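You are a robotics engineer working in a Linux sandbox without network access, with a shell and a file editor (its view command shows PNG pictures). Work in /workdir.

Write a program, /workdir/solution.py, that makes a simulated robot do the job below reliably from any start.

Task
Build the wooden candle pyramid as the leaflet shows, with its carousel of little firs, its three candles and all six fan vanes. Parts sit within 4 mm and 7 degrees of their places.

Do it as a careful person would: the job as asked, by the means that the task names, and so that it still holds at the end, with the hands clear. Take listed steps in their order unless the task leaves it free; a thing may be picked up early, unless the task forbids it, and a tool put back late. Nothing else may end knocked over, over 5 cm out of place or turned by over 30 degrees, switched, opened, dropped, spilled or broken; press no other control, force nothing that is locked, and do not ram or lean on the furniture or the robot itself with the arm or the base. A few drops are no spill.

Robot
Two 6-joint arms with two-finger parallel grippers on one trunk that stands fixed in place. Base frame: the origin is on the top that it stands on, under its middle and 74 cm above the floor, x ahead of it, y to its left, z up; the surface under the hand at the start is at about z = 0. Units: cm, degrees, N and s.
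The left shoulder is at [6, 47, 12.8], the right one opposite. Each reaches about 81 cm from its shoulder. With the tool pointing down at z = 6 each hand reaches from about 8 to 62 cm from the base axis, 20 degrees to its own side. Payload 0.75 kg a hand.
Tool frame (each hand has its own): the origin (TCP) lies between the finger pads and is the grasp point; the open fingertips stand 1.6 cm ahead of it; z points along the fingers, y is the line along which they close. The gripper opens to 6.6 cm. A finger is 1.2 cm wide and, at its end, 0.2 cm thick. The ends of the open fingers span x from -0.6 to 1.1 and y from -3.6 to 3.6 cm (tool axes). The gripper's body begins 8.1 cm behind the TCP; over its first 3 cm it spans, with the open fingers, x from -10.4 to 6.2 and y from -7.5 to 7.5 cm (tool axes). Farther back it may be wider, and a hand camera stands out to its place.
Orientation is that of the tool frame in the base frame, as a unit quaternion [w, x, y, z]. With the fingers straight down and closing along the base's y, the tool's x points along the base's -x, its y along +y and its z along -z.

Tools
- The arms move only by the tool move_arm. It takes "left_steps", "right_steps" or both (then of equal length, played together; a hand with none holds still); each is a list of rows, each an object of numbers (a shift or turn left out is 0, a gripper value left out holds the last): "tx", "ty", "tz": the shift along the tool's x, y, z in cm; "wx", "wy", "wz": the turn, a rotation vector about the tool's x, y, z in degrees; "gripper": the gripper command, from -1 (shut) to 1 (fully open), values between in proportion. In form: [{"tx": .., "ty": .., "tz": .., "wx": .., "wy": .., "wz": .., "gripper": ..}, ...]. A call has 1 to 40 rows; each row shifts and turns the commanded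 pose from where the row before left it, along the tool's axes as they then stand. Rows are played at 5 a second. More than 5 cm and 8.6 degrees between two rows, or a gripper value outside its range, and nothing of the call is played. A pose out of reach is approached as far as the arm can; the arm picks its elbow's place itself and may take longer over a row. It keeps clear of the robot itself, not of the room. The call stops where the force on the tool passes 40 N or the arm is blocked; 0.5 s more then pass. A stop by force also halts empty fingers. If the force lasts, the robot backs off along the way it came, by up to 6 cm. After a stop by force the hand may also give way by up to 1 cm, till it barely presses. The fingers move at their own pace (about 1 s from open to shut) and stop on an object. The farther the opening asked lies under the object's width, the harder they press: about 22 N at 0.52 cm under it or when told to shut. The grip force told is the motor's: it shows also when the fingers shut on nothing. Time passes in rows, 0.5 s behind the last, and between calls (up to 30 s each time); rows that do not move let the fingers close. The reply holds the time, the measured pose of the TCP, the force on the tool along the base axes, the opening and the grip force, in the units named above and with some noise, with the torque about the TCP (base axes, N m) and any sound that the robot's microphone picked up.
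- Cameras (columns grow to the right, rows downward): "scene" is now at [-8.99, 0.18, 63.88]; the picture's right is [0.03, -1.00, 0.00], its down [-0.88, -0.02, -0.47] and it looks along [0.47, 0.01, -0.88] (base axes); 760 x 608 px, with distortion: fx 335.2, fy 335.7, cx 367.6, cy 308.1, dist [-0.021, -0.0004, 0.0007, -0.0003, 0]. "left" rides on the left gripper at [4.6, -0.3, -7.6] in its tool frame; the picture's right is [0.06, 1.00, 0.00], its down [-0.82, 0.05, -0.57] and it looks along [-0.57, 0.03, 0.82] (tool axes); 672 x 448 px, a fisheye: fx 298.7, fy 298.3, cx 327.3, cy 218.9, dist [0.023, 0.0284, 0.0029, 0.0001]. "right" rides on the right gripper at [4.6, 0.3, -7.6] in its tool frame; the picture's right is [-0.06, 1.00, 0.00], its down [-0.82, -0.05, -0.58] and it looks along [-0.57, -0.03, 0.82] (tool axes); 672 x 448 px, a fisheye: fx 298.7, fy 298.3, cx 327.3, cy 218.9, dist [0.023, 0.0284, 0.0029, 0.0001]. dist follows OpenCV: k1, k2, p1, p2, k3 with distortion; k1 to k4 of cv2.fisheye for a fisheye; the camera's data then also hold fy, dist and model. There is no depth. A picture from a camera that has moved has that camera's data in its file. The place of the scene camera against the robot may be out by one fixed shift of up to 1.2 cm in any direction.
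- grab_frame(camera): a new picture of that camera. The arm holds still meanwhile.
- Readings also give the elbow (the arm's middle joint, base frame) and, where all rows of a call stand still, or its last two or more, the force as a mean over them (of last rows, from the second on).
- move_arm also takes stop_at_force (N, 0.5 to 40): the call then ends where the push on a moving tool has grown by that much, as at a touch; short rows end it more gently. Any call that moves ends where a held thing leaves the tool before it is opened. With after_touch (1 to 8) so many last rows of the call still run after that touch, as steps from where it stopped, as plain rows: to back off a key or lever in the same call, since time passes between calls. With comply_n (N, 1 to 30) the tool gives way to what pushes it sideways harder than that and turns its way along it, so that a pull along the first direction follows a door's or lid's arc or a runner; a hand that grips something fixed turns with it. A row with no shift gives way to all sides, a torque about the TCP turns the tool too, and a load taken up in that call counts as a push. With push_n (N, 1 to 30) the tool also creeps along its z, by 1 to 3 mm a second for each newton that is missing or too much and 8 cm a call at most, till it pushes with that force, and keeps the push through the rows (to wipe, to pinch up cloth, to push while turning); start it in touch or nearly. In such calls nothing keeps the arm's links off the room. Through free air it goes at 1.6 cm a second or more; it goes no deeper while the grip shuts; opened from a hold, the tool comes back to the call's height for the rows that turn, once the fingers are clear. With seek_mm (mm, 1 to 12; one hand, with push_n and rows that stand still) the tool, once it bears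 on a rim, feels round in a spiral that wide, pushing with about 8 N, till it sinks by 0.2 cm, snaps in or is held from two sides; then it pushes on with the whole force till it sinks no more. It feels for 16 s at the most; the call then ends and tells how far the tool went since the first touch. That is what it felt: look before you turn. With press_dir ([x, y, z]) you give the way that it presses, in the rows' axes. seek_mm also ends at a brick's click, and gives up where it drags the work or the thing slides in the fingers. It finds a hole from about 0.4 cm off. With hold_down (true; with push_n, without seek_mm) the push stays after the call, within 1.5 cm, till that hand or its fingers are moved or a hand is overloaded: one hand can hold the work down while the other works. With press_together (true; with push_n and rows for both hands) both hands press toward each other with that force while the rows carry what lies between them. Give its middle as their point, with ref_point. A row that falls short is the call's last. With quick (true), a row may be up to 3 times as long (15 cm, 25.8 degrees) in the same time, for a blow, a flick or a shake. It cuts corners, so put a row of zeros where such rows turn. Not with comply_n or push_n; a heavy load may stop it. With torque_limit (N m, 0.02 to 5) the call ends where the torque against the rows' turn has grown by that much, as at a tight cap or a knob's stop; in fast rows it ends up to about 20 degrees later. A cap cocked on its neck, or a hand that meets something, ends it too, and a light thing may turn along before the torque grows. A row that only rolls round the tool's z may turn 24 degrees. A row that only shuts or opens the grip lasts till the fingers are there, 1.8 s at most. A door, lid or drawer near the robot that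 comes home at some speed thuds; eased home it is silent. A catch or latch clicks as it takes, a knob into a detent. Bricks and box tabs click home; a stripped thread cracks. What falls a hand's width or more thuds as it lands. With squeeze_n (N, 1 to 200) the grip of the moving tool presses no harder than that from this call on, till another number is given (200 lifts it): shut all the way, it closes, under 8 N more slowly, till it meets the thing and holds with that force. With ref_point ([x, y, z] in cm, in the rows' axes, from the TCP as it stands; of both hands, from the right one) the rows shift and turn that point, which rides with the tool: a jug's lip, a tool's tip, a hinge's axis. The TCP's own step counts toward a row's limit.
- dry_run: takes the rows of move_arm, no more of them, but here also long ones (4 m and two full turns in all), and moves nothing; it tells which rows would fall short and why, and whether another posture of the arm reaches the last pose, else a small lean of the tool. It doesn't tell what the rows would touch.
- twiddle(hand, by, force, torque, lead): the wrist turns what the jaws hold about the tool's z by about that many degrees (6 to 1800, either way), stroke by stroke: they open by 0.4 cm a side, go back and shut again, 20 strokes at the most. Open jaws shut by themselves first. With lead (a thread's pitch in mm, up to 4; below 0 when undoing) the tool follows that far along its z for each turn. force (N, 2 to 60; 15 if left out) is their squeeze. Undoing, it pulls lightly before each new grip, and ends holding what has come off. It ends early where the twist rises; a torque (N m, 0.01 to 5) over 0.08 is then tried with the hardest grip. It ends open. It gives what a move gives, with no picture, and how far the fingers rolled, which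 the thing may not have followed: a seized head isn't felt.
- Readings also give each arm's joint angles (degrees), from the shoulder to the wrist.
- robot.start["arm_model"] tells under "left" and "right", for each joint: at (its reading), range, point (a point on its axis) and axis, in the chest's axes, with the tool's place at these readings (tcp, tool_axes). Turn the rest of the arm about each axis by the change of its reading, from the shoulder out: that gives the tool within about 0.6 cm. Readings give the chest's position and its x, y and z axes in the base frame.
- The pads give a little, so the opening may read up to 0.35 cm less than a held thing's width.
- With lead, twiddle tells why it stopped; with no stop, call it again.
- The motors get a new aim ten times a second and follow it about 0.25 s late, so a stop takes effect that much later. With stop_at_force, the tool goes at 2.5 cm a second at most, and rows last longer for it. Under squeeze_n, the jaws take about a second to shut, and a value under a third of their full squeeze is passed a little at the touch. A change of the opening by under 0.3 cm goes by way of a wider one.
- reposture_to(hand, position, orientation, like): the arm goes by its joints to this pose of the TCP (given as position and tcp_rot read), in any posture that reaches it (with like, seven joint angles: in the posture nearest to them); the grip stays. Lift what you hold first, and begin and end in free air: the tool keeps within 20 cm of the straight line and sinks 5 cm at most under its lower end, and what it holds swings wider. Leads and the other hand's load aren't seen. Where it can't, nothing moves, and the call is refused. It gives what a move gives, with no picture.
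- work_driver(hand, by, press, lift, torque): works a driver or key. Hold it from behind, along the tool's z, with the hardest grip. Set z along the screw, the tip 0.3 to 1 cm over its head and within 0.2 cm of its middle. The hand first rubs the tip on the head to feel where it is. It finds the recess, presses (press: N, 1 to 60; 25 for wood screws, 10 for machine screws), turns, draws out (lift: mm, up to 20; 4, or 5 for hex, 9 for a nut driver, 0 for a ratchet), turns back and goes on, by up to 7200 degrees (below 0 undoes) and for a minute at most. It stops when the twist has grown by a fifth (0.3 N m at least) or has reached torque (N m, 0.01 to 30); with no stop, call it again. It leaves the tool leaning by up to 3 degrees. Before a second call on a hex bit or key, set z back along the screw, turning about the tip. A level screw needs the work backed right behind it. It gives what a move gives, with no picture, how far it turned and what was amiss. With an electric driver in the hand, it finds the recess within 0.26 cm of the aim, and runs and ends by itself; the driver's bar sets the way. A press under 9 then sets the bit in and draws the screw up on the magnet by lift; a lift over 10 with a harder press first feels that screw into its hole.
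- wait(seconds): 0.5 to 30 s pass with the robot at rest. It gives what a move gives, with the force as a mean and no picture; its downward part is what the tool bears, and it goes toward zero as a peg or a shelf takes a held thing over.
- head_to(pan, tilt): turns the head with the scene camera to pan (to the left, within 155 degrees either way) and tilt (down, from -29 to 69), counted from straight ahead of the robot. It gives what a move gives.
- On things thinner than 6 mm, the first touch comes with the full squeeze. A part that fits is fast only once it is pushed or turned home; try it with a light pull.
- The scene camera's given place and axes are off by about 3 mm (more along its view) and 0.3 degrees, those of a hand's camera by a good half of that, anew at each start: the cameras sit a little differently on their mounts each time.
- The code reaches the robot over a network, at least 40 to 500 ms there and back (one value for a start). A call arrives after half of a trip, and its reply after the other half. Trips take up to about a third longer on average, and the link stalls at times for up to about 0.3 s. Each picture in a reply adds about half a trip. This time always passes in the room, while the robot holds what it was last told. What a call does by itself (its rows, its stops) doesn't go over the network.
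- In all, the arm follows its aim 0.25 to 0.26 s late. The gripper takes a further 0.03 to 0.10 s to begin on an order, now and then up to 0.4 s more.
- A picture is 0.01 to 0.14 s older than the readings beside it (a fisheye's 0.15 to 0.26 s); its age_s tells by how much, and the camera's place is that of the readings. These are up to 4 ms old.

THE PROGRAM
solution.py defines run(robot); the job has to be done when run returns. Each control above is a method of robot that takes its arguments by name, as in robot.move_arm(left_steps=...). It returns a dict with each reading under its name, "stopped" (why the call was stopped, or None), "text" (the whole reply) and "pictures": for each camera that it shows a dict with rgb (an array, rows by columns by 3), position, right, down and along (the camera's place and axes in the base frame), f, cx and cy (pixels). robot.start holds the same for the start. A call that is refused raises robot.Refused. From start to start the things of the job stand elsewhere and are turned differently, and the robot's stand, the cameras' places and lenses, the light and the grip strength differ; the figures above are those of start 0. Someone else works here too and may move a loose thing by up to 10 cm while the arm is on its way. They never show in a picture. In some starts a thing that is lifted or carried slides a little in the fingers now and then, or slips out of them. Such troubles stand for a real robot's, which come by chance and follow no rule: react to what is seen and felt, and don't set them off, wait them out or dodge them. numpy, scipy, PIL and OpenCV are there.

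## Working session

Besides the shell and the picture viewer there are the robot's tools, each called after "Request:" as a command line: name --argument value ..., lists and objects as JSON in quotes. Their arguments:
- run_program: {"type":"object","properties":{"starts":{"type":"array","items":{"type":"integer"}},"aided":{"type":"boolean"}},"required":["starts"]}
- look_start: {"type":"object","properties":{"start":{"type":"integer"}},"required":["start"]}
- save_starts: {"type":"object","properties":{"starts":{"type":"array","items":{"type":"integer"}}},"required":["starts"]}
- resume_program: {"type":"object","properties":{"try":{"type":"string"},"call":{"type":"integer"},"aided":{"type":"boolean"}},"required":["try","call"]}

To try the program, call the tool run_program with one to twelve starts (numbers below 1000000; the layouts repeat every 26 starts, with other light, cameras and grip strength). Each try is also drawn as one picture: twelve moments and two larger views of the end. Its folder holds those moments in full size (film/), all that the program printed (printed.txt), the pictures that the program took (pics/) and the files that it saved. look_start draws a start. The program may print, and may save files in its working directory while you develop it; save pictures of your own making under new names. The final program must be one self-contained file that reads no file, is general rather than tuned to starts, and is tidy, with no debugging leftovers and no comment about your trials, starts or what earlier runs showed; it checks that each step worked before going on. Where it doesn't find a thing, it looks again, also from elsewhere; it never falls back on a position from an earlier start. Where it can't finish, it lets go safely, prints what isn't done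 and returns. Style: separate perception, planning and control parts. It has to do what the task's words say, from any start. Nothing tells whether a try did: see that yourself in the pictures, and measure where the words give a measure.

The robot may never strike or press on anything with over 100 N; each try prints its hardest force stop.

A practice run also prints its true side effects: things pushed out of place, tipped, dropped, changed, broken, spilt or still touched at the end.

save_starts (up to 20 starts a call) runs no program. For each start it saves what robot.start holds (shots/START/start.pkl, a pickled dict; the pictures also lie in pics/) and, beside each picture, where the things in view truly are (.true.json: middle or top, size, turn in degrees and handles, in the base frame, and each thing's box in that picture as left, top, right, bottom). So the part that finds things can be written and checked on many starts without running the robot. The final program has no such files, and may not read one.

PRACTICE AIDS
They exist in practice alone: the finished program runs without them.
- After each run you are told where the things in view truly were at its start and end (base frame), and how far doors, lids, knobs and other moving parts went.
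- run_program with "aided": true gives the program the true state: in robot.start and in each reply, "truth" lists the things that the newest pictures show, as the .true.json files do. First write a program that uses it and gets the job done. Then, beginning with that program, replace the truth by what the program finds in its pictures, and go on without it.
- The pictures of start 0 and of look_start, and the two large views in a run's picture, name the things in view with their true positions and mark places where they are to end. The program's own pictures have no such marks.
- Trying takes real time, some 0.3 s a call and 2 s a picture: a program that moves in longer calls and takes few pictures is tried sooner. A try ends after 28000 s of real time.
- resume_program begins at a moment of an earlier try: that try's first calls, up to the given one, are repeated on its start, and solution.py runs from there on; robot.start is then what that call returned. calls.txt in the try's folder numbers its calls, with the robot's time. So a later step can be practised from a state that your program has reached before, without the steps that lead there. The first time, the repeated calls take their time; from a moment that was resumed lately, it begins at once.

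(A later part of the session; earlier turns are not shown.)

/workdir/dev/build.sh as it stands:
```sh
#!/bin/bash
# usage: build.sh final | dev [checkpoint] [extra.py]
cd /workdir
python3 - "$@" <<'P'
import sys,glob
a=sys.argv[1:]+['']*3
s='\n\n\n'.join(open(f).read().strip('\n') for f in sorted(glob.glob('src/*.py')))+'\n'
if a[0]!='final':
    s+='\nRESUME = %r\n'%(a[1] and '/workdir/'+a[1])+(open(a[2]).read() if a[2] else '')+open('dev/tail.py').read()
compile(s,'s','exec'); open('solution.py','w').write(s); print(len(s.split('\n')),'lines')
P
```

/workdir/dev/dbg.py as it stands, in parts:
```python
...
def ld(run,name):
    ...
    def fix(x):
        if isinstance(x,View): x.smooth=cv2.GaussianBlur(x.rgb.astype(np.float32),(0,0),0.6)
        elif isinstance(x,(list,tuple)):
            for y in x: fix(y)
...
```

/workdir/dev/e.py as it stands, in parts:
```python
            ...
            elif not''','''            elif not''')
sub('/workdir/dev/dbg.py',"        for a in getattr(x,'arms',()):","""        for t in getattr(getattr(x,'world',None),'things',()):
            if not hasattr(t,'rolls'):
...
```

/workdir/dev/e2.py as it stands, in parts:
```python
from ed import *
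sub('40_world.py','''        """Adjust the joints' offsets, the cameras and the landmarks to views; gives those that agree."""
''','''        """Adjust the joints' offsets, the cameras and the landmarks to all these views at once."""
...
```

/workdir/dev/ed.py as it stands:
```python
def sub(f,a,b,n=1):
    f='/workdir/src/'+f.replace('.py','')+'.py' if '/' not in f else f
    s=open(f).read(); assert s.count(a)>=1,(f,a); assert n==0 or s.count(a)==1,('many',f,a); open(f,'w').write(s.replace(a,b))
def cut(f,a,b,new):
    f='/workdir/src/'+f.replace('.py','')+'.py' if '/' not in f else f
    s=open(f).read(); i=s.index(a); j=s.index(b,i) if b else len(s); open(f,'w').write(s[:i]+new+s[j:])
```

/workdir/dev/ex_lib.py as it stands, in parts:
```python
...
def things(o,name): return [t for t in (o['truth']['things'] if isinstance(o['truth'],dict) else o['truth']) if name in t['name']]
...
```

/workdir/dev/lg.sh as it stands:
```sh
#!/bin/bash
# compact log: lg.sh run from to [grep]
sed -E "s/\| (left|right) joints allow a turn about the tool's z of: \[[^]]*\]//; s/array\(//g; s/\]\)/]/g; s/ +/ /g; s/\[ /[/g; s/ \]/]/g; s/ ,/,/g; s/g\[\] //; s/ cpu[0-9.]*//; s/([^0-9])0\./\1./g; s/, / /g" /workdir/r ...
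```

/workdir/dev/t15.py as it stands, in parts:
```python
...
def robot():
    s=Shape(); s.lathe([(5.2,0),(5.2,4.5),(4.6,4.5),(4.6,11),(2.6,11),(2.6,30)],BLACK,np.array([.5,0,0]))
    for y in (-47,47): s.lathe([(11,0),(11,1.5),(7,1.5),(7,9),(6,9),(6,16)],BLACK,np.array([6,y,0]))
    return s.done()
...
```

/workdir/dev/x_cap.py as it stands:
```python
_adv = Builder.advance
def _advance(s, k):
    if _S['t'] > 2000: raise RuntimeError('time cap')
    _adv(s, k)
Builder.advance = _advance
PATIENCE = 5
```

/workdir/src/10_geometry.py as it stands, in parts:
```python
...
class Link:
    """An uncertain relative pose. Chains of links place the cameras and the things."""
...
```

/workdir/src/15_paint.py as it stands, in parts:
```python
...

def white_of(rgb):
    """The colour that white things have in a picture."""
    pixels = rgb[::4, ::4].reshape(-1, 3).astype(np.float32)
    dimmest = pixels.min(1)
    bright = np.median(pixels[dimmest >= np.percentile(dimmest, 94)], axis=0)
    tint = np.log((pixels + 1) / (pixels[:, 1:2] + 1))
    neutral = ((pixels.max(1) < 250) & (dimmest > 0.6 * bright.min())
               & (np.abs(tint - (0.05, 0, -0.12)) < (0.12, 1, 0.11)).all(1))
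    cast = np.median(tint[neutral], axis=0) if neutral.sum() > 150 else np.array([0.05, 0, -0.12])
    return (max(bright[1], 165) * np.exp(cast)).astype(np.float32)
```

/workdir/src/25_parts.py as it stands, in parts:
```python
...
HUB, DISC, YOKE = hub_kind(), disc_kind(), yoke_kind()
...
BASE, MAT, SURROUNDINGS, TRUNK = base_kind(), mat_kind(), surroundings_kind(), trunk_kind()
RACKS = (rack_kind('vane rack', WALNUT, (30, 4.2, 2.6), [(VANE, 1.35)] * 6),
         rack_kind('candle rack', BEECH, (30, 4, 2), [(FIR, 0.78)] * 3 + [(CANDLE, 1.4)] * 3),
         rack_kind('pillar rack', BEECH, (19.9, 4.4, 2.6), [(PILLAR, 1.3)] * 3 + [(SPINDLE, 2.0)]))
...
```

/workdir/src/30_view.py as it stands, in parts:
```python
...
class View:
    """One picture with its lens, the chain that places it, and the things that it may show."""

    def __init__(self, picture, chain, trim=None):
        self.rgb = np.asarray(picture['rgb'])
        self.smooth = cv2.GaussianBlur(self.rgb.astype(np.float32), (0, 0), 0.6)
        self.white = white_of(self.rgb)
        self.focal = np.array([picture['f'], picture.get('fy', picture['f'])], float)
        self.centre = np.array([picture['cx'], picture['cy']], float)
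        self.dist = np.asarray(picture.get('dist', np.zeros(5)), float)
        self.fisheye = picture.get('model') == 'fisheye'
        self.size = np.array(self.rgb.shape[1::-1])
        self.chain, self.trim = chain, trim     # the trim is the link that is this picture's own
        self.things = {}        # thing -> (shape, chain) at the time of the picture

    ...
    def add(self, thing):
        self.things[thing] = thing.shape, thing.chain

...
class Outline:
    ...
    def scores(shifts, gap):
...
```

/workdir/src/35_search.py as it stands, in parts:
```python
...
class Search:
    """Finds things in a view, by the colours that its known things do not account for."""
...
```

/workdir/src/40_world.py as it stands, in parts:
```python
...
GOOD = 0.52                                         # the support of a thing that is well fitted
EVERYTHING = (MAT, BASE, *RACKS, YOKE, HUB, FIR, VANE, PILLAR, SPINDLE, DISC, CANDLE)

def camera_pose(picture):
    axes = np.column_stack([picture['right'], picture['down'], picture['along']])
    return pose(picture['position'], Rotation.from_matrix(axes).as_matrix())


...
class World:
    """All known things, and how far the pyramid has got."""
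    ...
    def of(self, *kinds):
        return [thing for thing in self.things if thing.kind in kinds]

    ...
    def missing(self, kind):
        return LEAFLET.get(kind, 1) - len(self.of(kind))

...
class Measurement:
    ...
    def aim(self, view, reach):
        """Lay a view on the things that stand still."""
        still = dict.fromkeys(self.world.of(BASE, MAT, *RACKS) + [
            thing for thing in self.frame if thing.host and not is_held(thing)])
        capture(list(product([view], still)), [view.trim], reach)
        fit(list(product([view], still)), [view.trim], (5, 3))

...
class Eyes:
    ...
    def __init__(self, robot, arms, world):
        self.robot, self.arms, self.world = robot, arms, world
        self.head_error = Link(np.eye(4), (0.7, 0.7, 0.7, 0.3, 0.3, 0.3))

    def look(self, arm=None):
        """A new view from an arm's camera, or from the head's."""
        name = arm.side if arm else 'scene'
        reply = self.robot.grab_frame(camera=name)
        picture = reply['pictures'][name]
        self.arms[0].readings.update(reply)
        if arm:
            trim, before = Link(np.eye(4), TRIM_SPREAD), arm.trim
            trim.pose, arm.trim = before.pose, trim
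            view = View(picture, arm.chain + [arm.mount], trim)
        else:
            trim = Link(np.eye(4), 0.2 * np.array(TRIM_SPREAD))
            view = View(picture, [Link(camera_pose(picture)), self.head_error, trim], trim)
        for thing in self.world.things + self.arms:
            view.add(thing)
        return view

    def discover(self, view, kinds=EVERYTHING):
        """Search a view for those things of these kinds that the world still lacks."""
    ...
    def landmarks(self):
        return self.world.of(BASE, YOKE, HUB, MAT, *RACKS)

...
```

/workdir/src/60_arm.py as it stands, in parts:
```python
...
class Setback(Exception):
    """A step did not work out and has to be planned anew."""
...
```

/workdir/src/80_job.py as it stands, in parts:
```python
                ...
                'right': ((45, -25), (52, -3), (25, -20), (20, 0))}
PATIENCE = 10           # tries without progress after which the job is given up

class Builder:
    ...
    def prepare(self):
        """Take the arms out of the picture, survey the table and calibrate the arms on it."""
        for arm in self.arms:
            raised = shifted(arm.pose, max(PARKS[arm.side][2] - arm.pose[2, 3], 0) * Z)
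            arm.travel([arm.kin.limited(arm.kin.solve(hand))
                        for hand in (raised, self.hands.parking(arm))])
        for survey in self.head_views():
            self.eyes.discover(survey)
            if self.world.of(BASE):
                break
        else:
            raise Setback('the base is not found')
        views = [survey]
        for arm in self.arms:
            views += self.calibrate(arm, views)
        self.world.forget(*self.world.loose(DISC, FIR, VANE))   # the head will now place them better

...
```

```bash
cd /workdir/dev; cat ed.py; cat mock.py | sed -n 1,75p; cat ../src/60_arm.py | sed -n 1,60p
```

```text
def sub(f,a,b,n=1):
    f='/workdir/src/'+f.replace('.py','')+'.py' if '/' not in f else f
    s=open(f).read(); assert s.count(a)>=1,(f,a); assert n==0 or s.count(a)==1,('many',f,a); open(f,'w').write(s.replace(a,b))
def cut(f,a,b,new):
    f='/workdir/src/'+f.replace('.py','')+'.py' if '/' not in f else f
    s=open(f).read(); i=s.index(a); j=s.index(b,i) if b else len(s); open(f,'w').write(s[:i]+new+s[j:])
# flat-shaded stand-in for the robot, to test the program's logic offline
import os,sys
from load import *
import load
KINDS={k.name:k for k in (*LEAFLET,*RACKS,BASE,MAT,SURROUNDINGS)}
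COL=np.zeros((256,3)); COL[:]=(205,198,180)
for p,c in {HOLE:(25,20,15),WALNUT:(85,58,38),BRASS:(150,118,50),BEECH:(200,160,105),GREEN:(32,52,28),NAVY:(36,36,58),RED:(130,32,28),WHITE:(232,222,198),BLACK:(30,29,27),FELT:(78,82,94),CLUTTER:(120,120,110)}.items(): COL[p]=c
class Fake:
    Refused=type('Refused',(Exception,),{})
    def __init__(s,n,events=None):
        s.start=pickle.load(open(f'/workdir/shots/{n}/start.pkl','rb')); s.rd={k:v for k,v in s.start.items() if k not in('pictures','arm_model')}
        s.arms={k:Arm(s,k,s.rd) for k in('left','right')}; w=s.w=World(); s.rng=np.random.default_rng(n); s.pics=0; s.events=events
        for nm,p,h,k in pickle.load(open(f'/workdir/dev/layouts/layout{n}.pkl','rb')): w.things.append(Thing(KINDS[nm],p))
        t=json.load(open(glob.glob(f'/workdir/shots/{n}/pics/*scene*.true.json')[0])); t=t['things'] if isinstance(t,dict) else t
        if not w.of(HUB): w.things.append(Thing(HUB,pose([*t[4]['centre'][:2],0])))
        for k in (FIR,VANE,CANDLE,PILLAR,YOKE,DISC):
            while w.missing(k)>0:
                x=Thing(k,np.eye(4)); x.put(Planner([],w).free_spots(x)[-1]@k.rests[0],ON_TABLE); w.things.append(x)
        s.head=camera_pose(s.start['pictures']['scene'])
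    def reply(s,dt): s.rd['t']+=dt; return dict(s.rd,stopped=None,text='')
    def head_to(s,pan,tilt):
        s.head=pose(s.head[:3,3],rot(pan*Z)@rot(tilt*Y)@np.array([[0,0,1],[-1,0,0],[0,-1,0.]])); return s.reply(1)
    def move_arm(s,**k):
        side='left' if 'left_steps' in k else 'right'; a=s.arms[side]; rows=k[side+'_steps']; assert 0<len(rows)<=40
        for r in rows:
            st=np.array([r.get(n,0) for n in('tx','ty','tz','wx','wy','wz')]); assert np.linalg.norm(st[:3])<=5 and np.linalg.norm(st[3:])<=8.6
            p=nudged(a.read,st); s.rd[side+'_position']=p[:3,3]; s.rd[side+'_tcp_rot']=np.roll(Rotation.from_matrix(p[:3,:3]).as_quat(),1)
            if 'gripper' in r:
                wd=(r['gripper']+1)*3.3
                if wd==0:
                    for t in s.w.of(*LEAFLET):
                        d,g=min(((np.linalg.norm(apply(p,g.pad)-apply(t.pose,g.frame[:3,3]))+(t.kind is VANE)*(1-abs((t.pose@g.frame)[:3,1]@p[:3,1])),g) for g in t.kind.grips),key=lambda x:x[0])
                        if d<.8:
                            wd=g.width-.1; q=t.pose
                            if t.kind is VANE:
                                y=(q@g.frame)[:3,1]; q=pivot(apply(q,g.frame[:3,3]),rotvec(swing(y,p[:3,1]*np.sign(y@p[:3,1]))))@q
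                            t.put(q,ON_TABLE,a)
                else:
                    for t in s.w.on(a): s.drop(t)
                s.rd[side+'_gripper_width']=wd
        if s.events: s.events(s,a,rows)
        return s.reply(.2*len(rows)+.7)
    def drop(s,t):
        q=t.pose
        for h,so in s.w.vacancies(t.kind):
            home=nearest_twin(h.pose@so.pose,q,ROUND if so.turns else t.kind.symmetry)
            if near(home,q,1.2,10): return t.put(home,ON_TABLE,h,so)
        rest=min(t.kind.rests,key=lambda r:angle_between(r[2,:3],q[2,:3]) if t.kind is VANE else abs(r[2,2]-q[2,2]))
        if t.kind is VANE and angle_between(rest[2,:3],q[2,:3])>22 and q[2,2]<0: rest=t.kind.rests[0]
        ax=0 if t.kind is VANE or rest[2,2]>.99 else 2
        n=turn((heading(q[:3,ax])-heading(rest[:3,ax]))*Z)@rest; t.put(shifted(n,(t.middle-apply(n,t.shape.middle))*(1,1,0)),ON_TABLE)
    def grab_frame(s,camera): s.pics+=1; return s.reply(.2)
def oracle(r,n):
    def twin(t): return min(r.w.of(t.kind),key=lambda x:np.linalg.norm(x.middle-t.middle))
    def look(s,arm=None): s.robot.grab_frame(camera='x'); v=type('V',(),{})(); v.trim=Link(np.eye(4)); return v
    def discover(s,v):
        w=s.world
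        if not w.of(BASE):
            for nm,p,h,k in pickle.load(open(f'/workdir/dev/layouts/layout{n}.pkl','rb')):
                host=w.of(KINDS[h])[0] if h else None
                w.things.append(Thing(KINDS[nm],p,ON_TABLE,host,host.kind.sockets[k] if k is not None else None))
        for t in r.w.things:
            if w.missing(t.kind)>0 and all(np.linalg.norm(x.middle-t.middle)>1 for x in w.of(t.kind)): w.things.append(Thing(t.kind,t.pose))
    def measure(s,vs,ts,*a):
        out=[]
        for t in ts:
            x=twin(t); ok=np.linalg.norm(x.middle-t.middle)<(3 if a else 2); out.append(.7*ok)
            if ok: t.link.pose=inverse(chain_pose(t.chain[:-1]))@nudged(nearest_twin(x.pose,t.pose,t.kind.symmetry),r.rng.normal(size=6)*(.01,.01,.01,.1,.1,.1))
        return out
    Eyes.look=look; Eyes.discover=discover; Eyes.review=lambda s,v,*a,**k:s.discover(v) or []; Eyes.measure=measure; Eyes.confirm=lambda s,v,t:s.measure([v],[t],1)[0]>0
    Eyes.register=lambda *a,**k:True; Eyes.calibrate=lambda *a:0; Eyes.discord=lambda *a:0; load.support=lambda x:1
def one(n,events=None):
    d=f'/workdir/runs/mock_{n}'; os.system('rm -rf '+d); os.makedirs(d); os.chdir(d)
    load.RESUME=''; exec(open('/workdir/dev/tail.py').read(),load.__dict__)
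    if os.environ.get('EXTRA'): exec(open('/workdir/'+os.environ['EXTRA']).read(),load.__dict__)
# ======================================================================================
# Control 1: one arm
# ======================================================================================

JOINT_NUDGE = np.array([0.4, 0.4, 0.4, 1.0, 1.0, 1.0])      # the least turn that a joint repeats well
PAD_GIVE = 0.12         # by how much the opening reads less than a held part's width
EMPTY = 0.15            # the opening under which the fingers hold nothing


class Setback(Exception):
    """A step did not work out and has to be planned anew."""


class Arm:
    """One arm: what it reads, what it was last told, and its ways of moving."""

    halo = 0.12

    def __init__(self, robot, side, readings):
        self.robot, self.side, self.readings = robot, side, readings
        start = robot.start
        self.kin = Kinematics(start['arm_model'][side], start['chest position'])
        self.trim = Link(np.eye(4), TRIM_SPREAD)
        self.aim = self.read
        self.mount = Link(inverse(self.read) @ camera_pose(start['pictures'][side]),
                          (0.25, 0.25, 0.25, 0.35, 0.35, 0.35))

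    @property
    def read(self):
        axes = Rotation.from_quat(np.roll(self.readings[self.side + '_tcp_rot'], -1)).as_matrix()
        return pose(self.readings[self.side + '_position'], axes)

    @property
    def width(self):
        return self.readings[self.side + '_gripper_width']

    @property
    def joints(self):
        return self.kin.solve(self.pose)

    @property
    def chain(self):
        return self.kin.chain(self.kin.read_joints(self.read)) + [self.trim]

    @property
    def pose(self):
        return chain_pose(self.chain)

    @property
    def shape(self):
        return hand_shape(round(self.width, 2))

    def readings_for(self, joints):
        """What the joints would read with the hand truly in this posture."""
        return self.kin.solve(self.kin.forward(joints) @ inverse(self.trim.pose)) - self.kin.bias

    def lag(self, joints):
        """By how much friction holds each joint back; the shoulder's grows with the reach."""
        reach = np.linalg.norm((self.kin.forward(joints)[:3, 3] - self.kin.shoulder)[:2])
        return np.array([0.25, 0.08 + 0.012 * reach, 0.45, 0.25, 0.22, 0.35])
```

```bash
cd /workdir/dev; python3 - <<'E'
from ed import *
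cut('15_paint','def white_of',None,'''def cast_of(rgb):
    """A camera's colour cast, from a picture whose bright parts are mostly table, leaflet and wall."""
    pixels = np.asarray(rgb)[::4, ::4].reshape(-1, 3) + np.float32(1)
    pixels = pixels[pixels.max(1) < 250]
    bright = pixels[pixels.min(1) > 0.6 * np.percentile(pixels.min(1), 97)]
    return np.median(bright / bright[:, 1:2], axis=0)


def white_of(rgb, cast):
    """The colour that white things have in a picture."""
    pixels = rgb[::4, ::4].reshape(-1, 3)
    brightest = pixels[pixels.min(1) >= np.percentile(pixels.min(1), 94)]
    return np.float32(max(np.median(brightest[:, 1]), 165) * cast)


def unclipped(rgb, cast):
    """A picture's colours; where red is cut off, it is made up as on white and wooden things."""
    red, green, blue = cv2.split(rgb.astype(np.float32))
    likely = cast[0] * green * np.sqrt(green * cast[2] / (blue + 1))
    return cv2.merge([np.maximum(red, likely * (red > 250)), green, blue])
''')
sub('30_view','''    def __init__(self, picture, chain, trim=None):
        self.rgb = np.asarray(picture['rgb'])
        self.smooth = cv2.GaussianBlur(self.rgb.astype(np.float32), (0, 0), 0.6)
        self.white = white_of(self.rgb)
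''','''    def __init__(self, picture, cast, chain, trim):
        self.rgb = np.asarray(picture['rgb'])
        self.smooth = cv2.GaussianBlur(unclipped(self.rgb, cast), (0, 0), 0.6)
        self.white = white_of(self.rgb, cast)
''')
sub('40_world','''        self.head_error = Link(np.eye(4), (0.7, 0.7, 0.7, 0.3, 0.3, 0.3))
''','''        self.head_error = Link(np.eye(4), (0.7, 0.7, 0.7, 0.3, 0.3, 0.3))
        self.casts = {name: cast_of(picture['rgb']) for name, picture in robot.start['pictures'].items()}
''')
sub('40_world','View(picture, arm.chain','View(picture, self.casts[name], arm.chain')
sub('40_world','View(picture, [Link','View(picture, self.casts[name], [Link')
sub('/workdir/dev/dbg.py',"x.smooth=cv2.GaussianBlur(x.rgb.astype(np.float32),(0,0),0.6)","x.smooth=cv2.GaussianBlur(unclipped(x.rgb,x.white/x.white[1]),(0,0),0.6)")
E
cat > t92.py <<'E'
# survey on parked pictures, with synthetic casts
from load import *
import load
def pic(f):
    p=json.load(open(f[:-4]+'.json')); p['rgb']=cv2.imread(f)[...,::-1].copy(); return p
class E_(Eyes):
    def __init__(s): s.world=World()
U=load.unclipped
def one(a):
    d,gain,unc=a
    load.unclipped=U if unc else (lambda rgb,c: rgb.astype(np.float32))
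    fs=sorted(glob.glob(d+'/pics/*_scene.png')); p0,p=pic(fs[0]),pic(fs[min(1,len(fs)-1)])
    if gain is not None:
        c=cast_of(p0['rgb']); g=np.exp((gain[0],0,gain[1]))/c*gain[2]/white_of(p['rgb'],c)[1]
        for q in (p0,p): q['rgb']=np.clip(q['rgb']*g,0,255).round().astype(np.uint8)
    E=E_(); trim=Link(np.eye(4)); v=View(p,cast_of(p0['rgb']),[Link(camera_pose(p)),trim],trim); v.add(E.world.things[0])
    S=[]; I=Search.__init__
    def init(s,*a): I(s,*a); S.append(s)
    Search.__init__=init; E.discover(v); Search.__init__=I
    w=E.world
    return '%s %s u%d '%(d.split('/')[-1],gain,unc)+' '.join('%s:%s'%(k.name[:3]+k.name[-1]*(k in RACKS),','.join('%.1f'%S[0].scores.get(t,9) for t in w.of(k))+'!'*w.missing(k)) for k in EVERYTHING)
if __name__=='__main__':
    from multiprocessing import Pool
    J=[('/workdir/runs/029_start388',None,1)]+[('/workdir/shots/%d'%n,None,u) for n in (1013,1038,1036) for u in (0,1)]
    for n in (386,390,392,394,395):
        d='/workdir/runs/029_start%d'%n; J+=[(d,None,1),(d,(.3,-.27,225),0),(d,(.3,-.27,225),1),(d,(-.2,.05,235),1)]
    for r in Pool(2).imap(one,J): print(r)
E
time OMP_NUM_THREADS=1 python3 t92.py
```

```text
029_start388 None u1 mat:9.0 bas:1.6 vank:1.5 cank:1.5 pilk:1.1 yok:1.8 hub:1.3 fir:1.6,1.4,1.3 van:1.4,1.3,1.6,1.5,1.4,1.4 pil:0.8,0.8,0.9 spi:1.1 dis:1.5 can:0.9,0.7,0.3
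1013 None u0 mat:9.0 bas:1.8 vank:1.4 cank:1.3 pilk:1.2 yok:1.8 hub:1.1 fir:1.6,1.3,1.3 van:1.4,1.3,1.3,1.6,1.4,1.0 pil:0.4,0.7,0.6 spi:1.1 dis:1.7 can:1.1,0.9,0.6
1013 None u1 mat:9.0 bas:1.8 vank:1.4 cank:1.3 pilk:1.2 yok:1.8 hub:1.1 fir:1.6,1.3,1.3 van:1.4,1.3,1.3,1.6,1.4,1.0 pil:0.4,0.7,0.6 spi:1.1 dis:1.7 can:1.1,0.9,0.6
1038 None u0 mat:9.0 bas:1.7 vank:1.5 cank:1.4 pilk:1.1 yok:1.7 hub:0.9 fir:1.4,1.3,1.3 van:1.4,1.3,1.5,1.5,1.4,1.3 pil:0.8,0.8,0.6 spi:0.7 dis:1.5 can:1.1,1.0,0.3
1038 None u1 mat:9.0 bas:1.7 vank:1.5 cank:1.4 pilk:1.1 yok:1.7 hub:0.9 fir:1.4,1.3,1.3 van:1.4,1.3,1.5,1.5,1.4,1.3 pil:0.8,0.8,0.6 spi:0.7 dis:1.5 can:1.1,1.0,0.3
1036 None u0 mat:9.0 bas:1.8 vank:1.4 cank:1.6 pilk:1.0 yok:1.7 hub:1.3 fir:1.5,1.4,1.4 van:1.4,1.4,1.3,1.6,1.2! pil:1.0,0.9,0.9 spi:0.8 dis:1.8 can:1.0,1.0,0.3
1036 None u1 mat:9.0 bas:1.8 vank:1.4 cank:1.6 pilk:1.0 yok:1.7 hub:1.3 fir:1.5,1.4,1.4 van:1.4,1.4,1.3,1.6,1.5,1.2 pil:1.0,0.9,0.9 spi:0.8 dis:1.8 can:0.9,1.0,0.3
029_start386 None u1 mat:9.0 bas:1.8 vank:1.3 cank:1.6 pilk:0.9 yok:1.8 hub:1.3 fir:1.5,1.4,1.4 van:1.4,1.3,1.3,1.6,1.6,1.5 pil:1.0,1.0,1.0 spi:1.0 dis:1.9 can:0.9,0.9,0.3
029_start386 (0.3, -0.27, 225) u0 mat:9.0 bas:1.8 vank:1.3 cank:1.6 pilk:0.9 yok:1.8 hub:1.3 fir:1.5,1.4,1.4 van:1.5,1.3,1.3,1.5,1.5! pil:1.0,1.0,1.0 spi:1.0 dis:1.2 can:0.9,1.0,0.3
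029_start386 (0.3, -0.27, 225) u1 mat:9.0 bas:1.8 vank:1.3 cank:1.6 pilk:0.9 yok:1.8 hub:1.3 fir:1.5,1.4,1.4 van:1.4,1.3,1.3,1.6,1.6,1.5 pil:1.0,1.0,1.0 spi:1.0 dis:1.9 can:0.9,1.0,0.3
029_start386 (-0.2, 0.05, 235) u1 mat:9.0 bas:1.8 vank:1.3 cank:1.6 pilk:0.9 yok:1.8 hub:1.3 fir:1.5,1.5,1.4 van:1.4,1.3,1.3,1.7,1.6,1.5 pil:1.0,1.0,1.0 spi:1.0 dis:1.9 can:1.0,1.0,0.3
029_start390 None u1 mat:9.0 bas:1.8 vank:1.5 cank:1.6 pilk:1.2 yok:1.7 hub:1.6 fir:1.5,1.4,1.4 van:1.4,1.3,1.7,1.6,1.5,1.4 pil:0.9,0.9,1.0 spi:0.9 dis:1.8 can:1.0,1.1,0.4
029_start390 (0.3, -0.27, 225) u0 mat:9.0 bas:1.8 vank:1.5 cank:1.6 pilk:1.2 yok:1.7 hub:1.6 fir:1.5,1.5,1.5 van:1.4,1.3,1.6,1.5,1.4! pil:0.9,0.9,1.0 spi:0.9 dis:1.2 can:0.9,1.0,0.4
029_start390 (0.3, -0.27, 225) u1 mat:9.0 bas:1.8 vank:1.5 cank:1.6 pilk:1.2 yok:1.7 hub:1.6 fir:1.5,1.5,1.4 van:1.4,1.3,1.6,1.6,1.5,1.4 pil:0.9,0.9,1.0 spi:0.9 dis:1.8 can:0.9,1.0,0.4
029_start390 (-0.2, 0.05, 235) u1 mat:9.0 bas:1.8 vank:1.5 cank:1.6 pilk:1.2 yok:1.7 hub:1.6 fir:1.5,1.4,1.4 van:1.4,1.3,1.7,1.6,1.5,1.4 pil:0.9,0.9,1.0 spi:0.9 dis:1.8 can:1.0,1.1,0.4
029_start392 None u1 mat:9.0 bas:1.8 vank:1.3 cank:1.6 pilk:1.1 yok:1.7 hub:1.6 fir:1.5,1.5,1.4 van:1.2,1.2,1.4,1.6,1.4,1.4 pil:0.5,1.0,1.1 spi:1.3 dis:1.7 can:1.0,0.9,0.7
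029_start392 (0.3, -0.27, 225) u0 mat:9.0 bas:1.8 vank:1.3 cank:1.6 pilk:1.1 yok:1.6 hub:1.5 fir:1.5,1.5,1.4 van:1.2,1.2,1.4,1.4,1.4,0.8 pil:0.5,1.0,1.1 spi:1.2 dis:1.2 can:0.9,0.9,0.7
029_start392 (0.3, -0.27, 225) u1 mat:9.0 bas:1.8 vank:1.3 cank:1.6 pilk:1.1 yok:1.6 hub:1.5 fir:1.5,1.5,1.4 van:1.2,1.2,1.4,1.6,1.4,1.4 pil:0.5,1.0,1.1 spi:1.2 dis:1.7 can:0.9,0.9,0.7
029_start392 (-0.2, 0.05, 235) u1 mat:9.0 bas:1.8 vank:1.3 cank:1.6 pilk:1.1 yok:1.7 hub:1.6 fir:1.5,1.5,1.4 van:1.2,1.2,1.4,1.6,1.4,1.4 pil:0.4,0.9,1.1 spi:1.3 dis:1.7 can:1.0,1.0,0.7
029_start394 None u1 mat:9.0 bas:1.8 vank:1.4 cank:1.7 pilk:0.9 yok:1.7 hub:1.3 fir:1.4,1.4,1.4 van:1.5,1.4,1.3,1.6,1.5,1.4 pil:1.1,1.1,1.3 spi:1.0 dis:1.8 can:0.9,1.0,0.7
029_start394 (0.3, -0.27, 225) u0 mat:9.0 bas:1.8 vank:1.4 cank:1.7 pilk:0.9 yok:1.7 hub:1.3 fir:1.4,1.4,1.4 van:1.5,1.4,1.3,1.5,1.3,1.2 pil:1.1,1.1,1.3 spi:1.0 dis:1.1 can:0.8,0.9,0.7
029_start394 (0.3, -0.27, 225) u1 mat:9.0 bas:1.8 vank:1.4 cank:1.7 pilk:0.9 yok:1.7 hub:1.3 fir:1.4,1.4,1.4 van:1.5,1.4,1.3,1.6,1.5,1.3 pil:1.1,1.1,1.3 spi:1.0 dis:1.8 can:0.8,0.9,0.7
029_start394 (-0.2, 0.05, 235) u1 mat:9.0 bas:1.9 vank:1.4 cank:1.7 pilk:0.9 yok:1.7 hub:1.3 fir:1.4,1.4,1.4 van:1.5,1.4,1.3,1.7,1.5,1.4 pil:1.1,1.1,1.3 spi:1.1 dis:1.8 can:0.9,1.0,0.7
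029_start395 None u1 mat:9.0 bas:1.8 vank:1.4 cank:1.6 pilk:1.2 yok:1.8 hub:1.6 fir:1.5,1.5,1.5 van:1.4,1.3,1.3,1.7,1.5,1.3 pil:0.4,0.8,1.1 spi:1.3 dis:2.1 can:1.0,1.1,0.4
029_start395 (0.3, -0.27, 225) u0 mat:9.0 bas:1.7 vank:1.4 cank:1.6 pilk:1.2 yok:1.8 hub:1.6 fir:1.5,1.5,1.5 van:1.4,1.3,1.3,1.5,1.3,1.0 pil:0.4,0.8,0.9 spi:1.3 dis:1.8 can:1.0,1.0,0.4
029_start395 (0.3, -0.27, 225) u1 mat:9.0 bas:1.8 vank:1.4 cank:1.6 pilk:1.2 yok:1.8 hub:1.6 fir:1.5,1.5,1.4 van:1.4,1.3,1.3,1.6,1.5,1.3 pil:0.4,0.8,1.1 spi:1.3 dis:2.1 can:1.0,1.0,0.4
029_start395 (-0.2, 0.05, 235) u1 mat:9.0 bas:1.8 vank:1.4 cank:1.6 pilk:1.2 yok:1.8 hub:1.6 fir:1.5,1.5,1.5 van:1.4,1.3,1.3,1.7,1.5,1.3 pil:0.4,0.8,1.1 spi:1.3 dis:2.1 can:1.0,1.1,0.4
real	1m39.352s
user	3m8.685s
sys	0m1.341s
```

```bash
cd /workdir/dev; python3 - <<'E'
from ed import *
sub('80_job','''            if self.world.of(BASE):
                break
        else:
            raise Setback('the base is not found')
''','''            if not any(map(self.world.missing, FIXTURES)):
                break
        else:
            raise Setback('the base, the mat or a rack is not found')
''')
sub('80_job','PATIENCE = 10 ','PATIENCE = 20 ')
sub('40_world','''EVERYTHING = (MAT, BASE, *RACKS, YOKE,''','''FIXTURES = (MAT, BASE, *RACKS)
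EVERYTHING = (*FIXTURES, YOKE,''')
sub('40_world','self.world.of(BASE, MAT, *RACKS) + [','self.world.of(*FIXTURES) + [')
sub('40_world','self.world.of(BASE, YOKE, HUB, MAT, *RACKS)','self.world.of(*FIXTURES, YOKE, HUB)')
E
cd ..; dev/lg.sh 029_start386 322 336 | grep -v " miss " | sed -E 's/ trims.*//' | cut -c1-200;  dev/lg.sh 029_start390 474 530 | grep -v -E " miss | mv " | sed -E 's/ trims.*//' | cut -c1-170 | head -40; cd dev; python3 dbg.py 029_start386 326 390:488
```

```text
[323 726s] measure ['candle@[38.39 -.46 2.07] tilt.1 yaw-178 .84']
[323 726s] FITTED candle [-.01 .01 .04 -.1 -.06 -.] 
[323 726s] ===== hub 1 0
[323 726s] plan hub@[48.75 -10. .02] tilt.3 yaw31 right w5.80 cost .88 to [34.05 6.7 16.02] q [[49. 48. 70. -32. 45. 66.] [63. 42. 47. -2. 61. 4.]]
[324 733s] mv l n23 F[2.5 -1.1 2.7] w2.15 gf.1 at [24.73 43.21 27.77]
[325 740s] mv r n27 g[1.0] F[1.5 .2 1.3] w6.58 gf.1 at [46.71 -10.16 5.5]
[326 740s] measure ['hub@[50.2 -9.67 .05] tilt.5 yaw32 .16']
[326 740s] measure ['hub@[51.36 -9.44 .04] tilt1.0 yaw32 .17']
[326 740s] confirm False hub@[48.75 -10. .02] tilt.3 yaw31 moved .00
[326 740s] FORGET hub@[48.75 -10. .02] tilt.3 yaw31
[326 740s] SETBACK the hub is not where it was | r n27 g[1.0] F[1.5 .2 1.3] w6.58 gf.1 
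[327 744s] mv l n6 F[-2.9 1.0 -4.6] w2.15 gf.1 at [25.07 43.17 27.97]
[328 748s] mv r n16 F[1.8 3.2 2.5] w6.58 gf.0 at [24.7 -36.15 27.91]
[330 750s] discover ['hub@[50.25 -15.12 -.] tilt.0 yaw32']
[330 750s] review [] []
[330 750s] ===== hub 1 1
[330 750s] plan hub@[50.25 -15.12 -.] tilt.0 yaw32 right w5.80 cost .65 to [34.05 6.7 16.02] q [[30. 42. 81. 28. 34. -52.] [63. 42. 47. -2. 61. 4.]]
[331 755s] mv r n15 g[1.0] F[-1.8 -.7 1.3] w6.58 gf.0 at [49.58 -16.89 5.43]
[332 755s] measure ['hub@[50.23 -15.14 -.] tilt.2 yaw32 .84']
[332 755s] measure ['hub@[50.21 -15.15 -.01] tilt.3 yaw32 .84']
[332 755s] confirm True hub@[50.21 -15.15 -.01] tilt.3 yaw32 moved .04
[332 755s] plan hub@[50.21 -15.15 -.01] tilt.3 yaw32 right w5.80 cost .26 to [34.05 6.7 16.02] q [[30. 42. 81. 27. 34. -51.] [63. 42. 47. -2. 61. 4.]]
[333 758s] mv r n2 g[1.0] F[-.5 -.8 1.7] w6.58 gf.1 at [49.54 -16.64 4.74]
[334 760s] mv r n5 F[-3.5 -4.1 1.9] w6.58 gf.0 at [50.22 -15.23 2.09]
[335 762s] mv r n1 g[-1.0] F[-1.2 -1.0 .4] w5.70 gf23.6 at [50.29 -15.01 2.1]
[336 763s] mv r n3 F[.6 .0 -4.4] w5.70 gf23.8 at [50.09 -15.13 3.32]
[475 829s] measure ['vane@[45.56 30.65 4.19] tilt3.6 yaw92 .72']
[475 829s] hold w.36 moved in hand [-.12 -. .07 -.31 .59 -.08]
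[475 829s] delivery vane@[45.56 30.65 4.19] tilt3.6 yaw92 left w.48 cost .70 to [35.62 6.86 17.07] q [[-54. 38. 46. 1. 92. -87.]]
[475 829s] CARRY x3 lofty 2.5 1 [3. 3.]
[476 832s] SETBACK stopped in row 8 (left hand): the held thing left the tool; the commanded pose is now the measured one | l n19 F[6.5 -2.8 .0] w.00 gf17.8 stopped in ro
[478 833s] FORGET vane@[45.01 23.9 15.] tilt3.2 yaw75
[482 843s] review [] []
[484 846s] review [] []
[486 849s] discover ['vane@[38.42 36.61 .2] tilt32.2 yaw-23']
[486 849s] review [] []
[486 849s] ===== vane 3 1
[486 849s] plan vane@[38.42 36.61 .2] tilt32.2 yaw-23 left w.45 cost 1.33 to [35.74 5.07 17.19] q [[. 28. 103. -32. 64. 36.] [-57. 34. 52. 6. 81. -31.]]
[488 854s] measure ['vane@[38.05 36.74 .19] tilt32.1 yaw-19 .04']
[488 854s] measure ['vane@[37.98 36.71 .2] tilt32.2 yaw-17 .04']
[488 854s] confirm False vane@[38.42 36.61 .2] tilt32.2 yaw-23 moved .00
[488 854s] FORGET vane@[38.42 36.61 .2] tilt32.2 yaw-23
[488 854s] SETBACK the vane is not where it was | l n12 g[.05] F[.4 -.2 2.5] w3.50 gf.1 
[492 862s] review [] []
[494 865s] review [] []
[496 868s] review [] []
[498 872s] discover ['vane@[47.72 24.75 2.05] tilt28.3 yaw105']
[498 872s] review [] []
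[498 872s] ===== vane 3 2
[498 872s] plan vane@[14.37 -3.28 .2] tilt32.6 yaw-103 left w.45 cost 1.67 to [34.25 4.08 17.18] q [[-74. 57. 47. -15. 84. 29.] [-55. 34. 52. -5. 81. 31.]]
[500 880s] measure ['vane@[14.26 -3.31 .19] tilt31.7 yaw-102 .63']
[500 880s] measure ['vane@[14.3 -3.29 .18] tilt31.5 yaw-102 .63']
[500 880s] confirm True vane@[14.3 -3.29 .18] tilt31.5 yaw-102 moved .07
[500 880s] plan vane@[14.3 -3.29 .18] tilt31.5 yaw-102 left w.45 cost 1.29 to [34.25 4.08 17.18] q [[-74. 57. 47. -14. 83. 28.] [-55. 34. 52. -5. 81. 31.]]
[507 888s] measure ['vane@[14.49 -3.33 .69] tilt17.6 yaw-102 .67']
[507 888s] hold w.36 moved in hand [.26 .03 -.22 .04 -2.6 .03]
[507 888s] delivery vane@[14.49 -3.33 .69] tilt17.6 yaw-102 left w.48 cost .19 to [34.25 4.08 17.18] q [[-56. 36. 49. -4. 85. 31.]]
[507 888s] CARRY x3 lofty 2.5 1 [2.04 3.]
[509 896s] watch 2 [21.86 .54 24.73]
[511 896s] measure ['vane@[34.31 4.95 20.6] tilt1.6 yaw-85 .73' 'hub@[34.1 5.82 16.05] tilt4.0 yaw-86 .81']
[511 896s] hold w.36 moved in hand [-.3 -.05 .61 -1.6 2.46 .43]
[511 896s] rel 2 [-.64 .32 2.06 -1.73 1.94 .76]
[513 900s] settled [-.06 .06 -.02]
[515 900s] measure ['vane@[34.17 4.13 19.03] tilt4.4 yaw-86 .73' 'hub@[34.16 5.86 16.05] tilt3.9 yaw-86 .79']
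[515 900s] hold w.36 moved in hand [. . .01 .25 -.4 .94]
[515 900s] rel 2 [.1 .01 .46 .17 -.56 .75]
326 False
488 False
```

View /tmp/a.png

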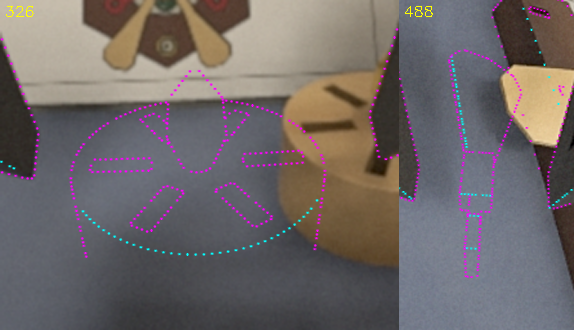

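```bash
cd /workdir; grep -n "FIXTURES\|PATIENCE" src/*.py; sed -i 's/PATIENCE = 5/PATIENCE = 12/; s/2000/2200/' dev/x_cap.py; dev/build.sh dev "" dev/x_cap.py
```

```text
src/40_world.py:8:FIXTURES = (MAT, BASE, *RACKS)
src/40_world.py:9:EVERYTHING = (*FIXTURES, YOKE, HUB, FIR, VANE, PILLAR, SPINDLE, DISC, CANDLE)
src/40_world.py:114:        still = dict.fromkeys(self.world.of(*FIXTURES) + [
src/40_world.py:259:        return self.world.of(*FIXTURES, YOKE, HUB)
src/80_job.py:8:PATIENCE = 20           # tries without progress after which the job is given up
src/80_job.py:43:            if not any(map(self.world.missing, FIXTURES)):
src/80_job.py:111:        while tries < PATIENCE:
2847 lines
```

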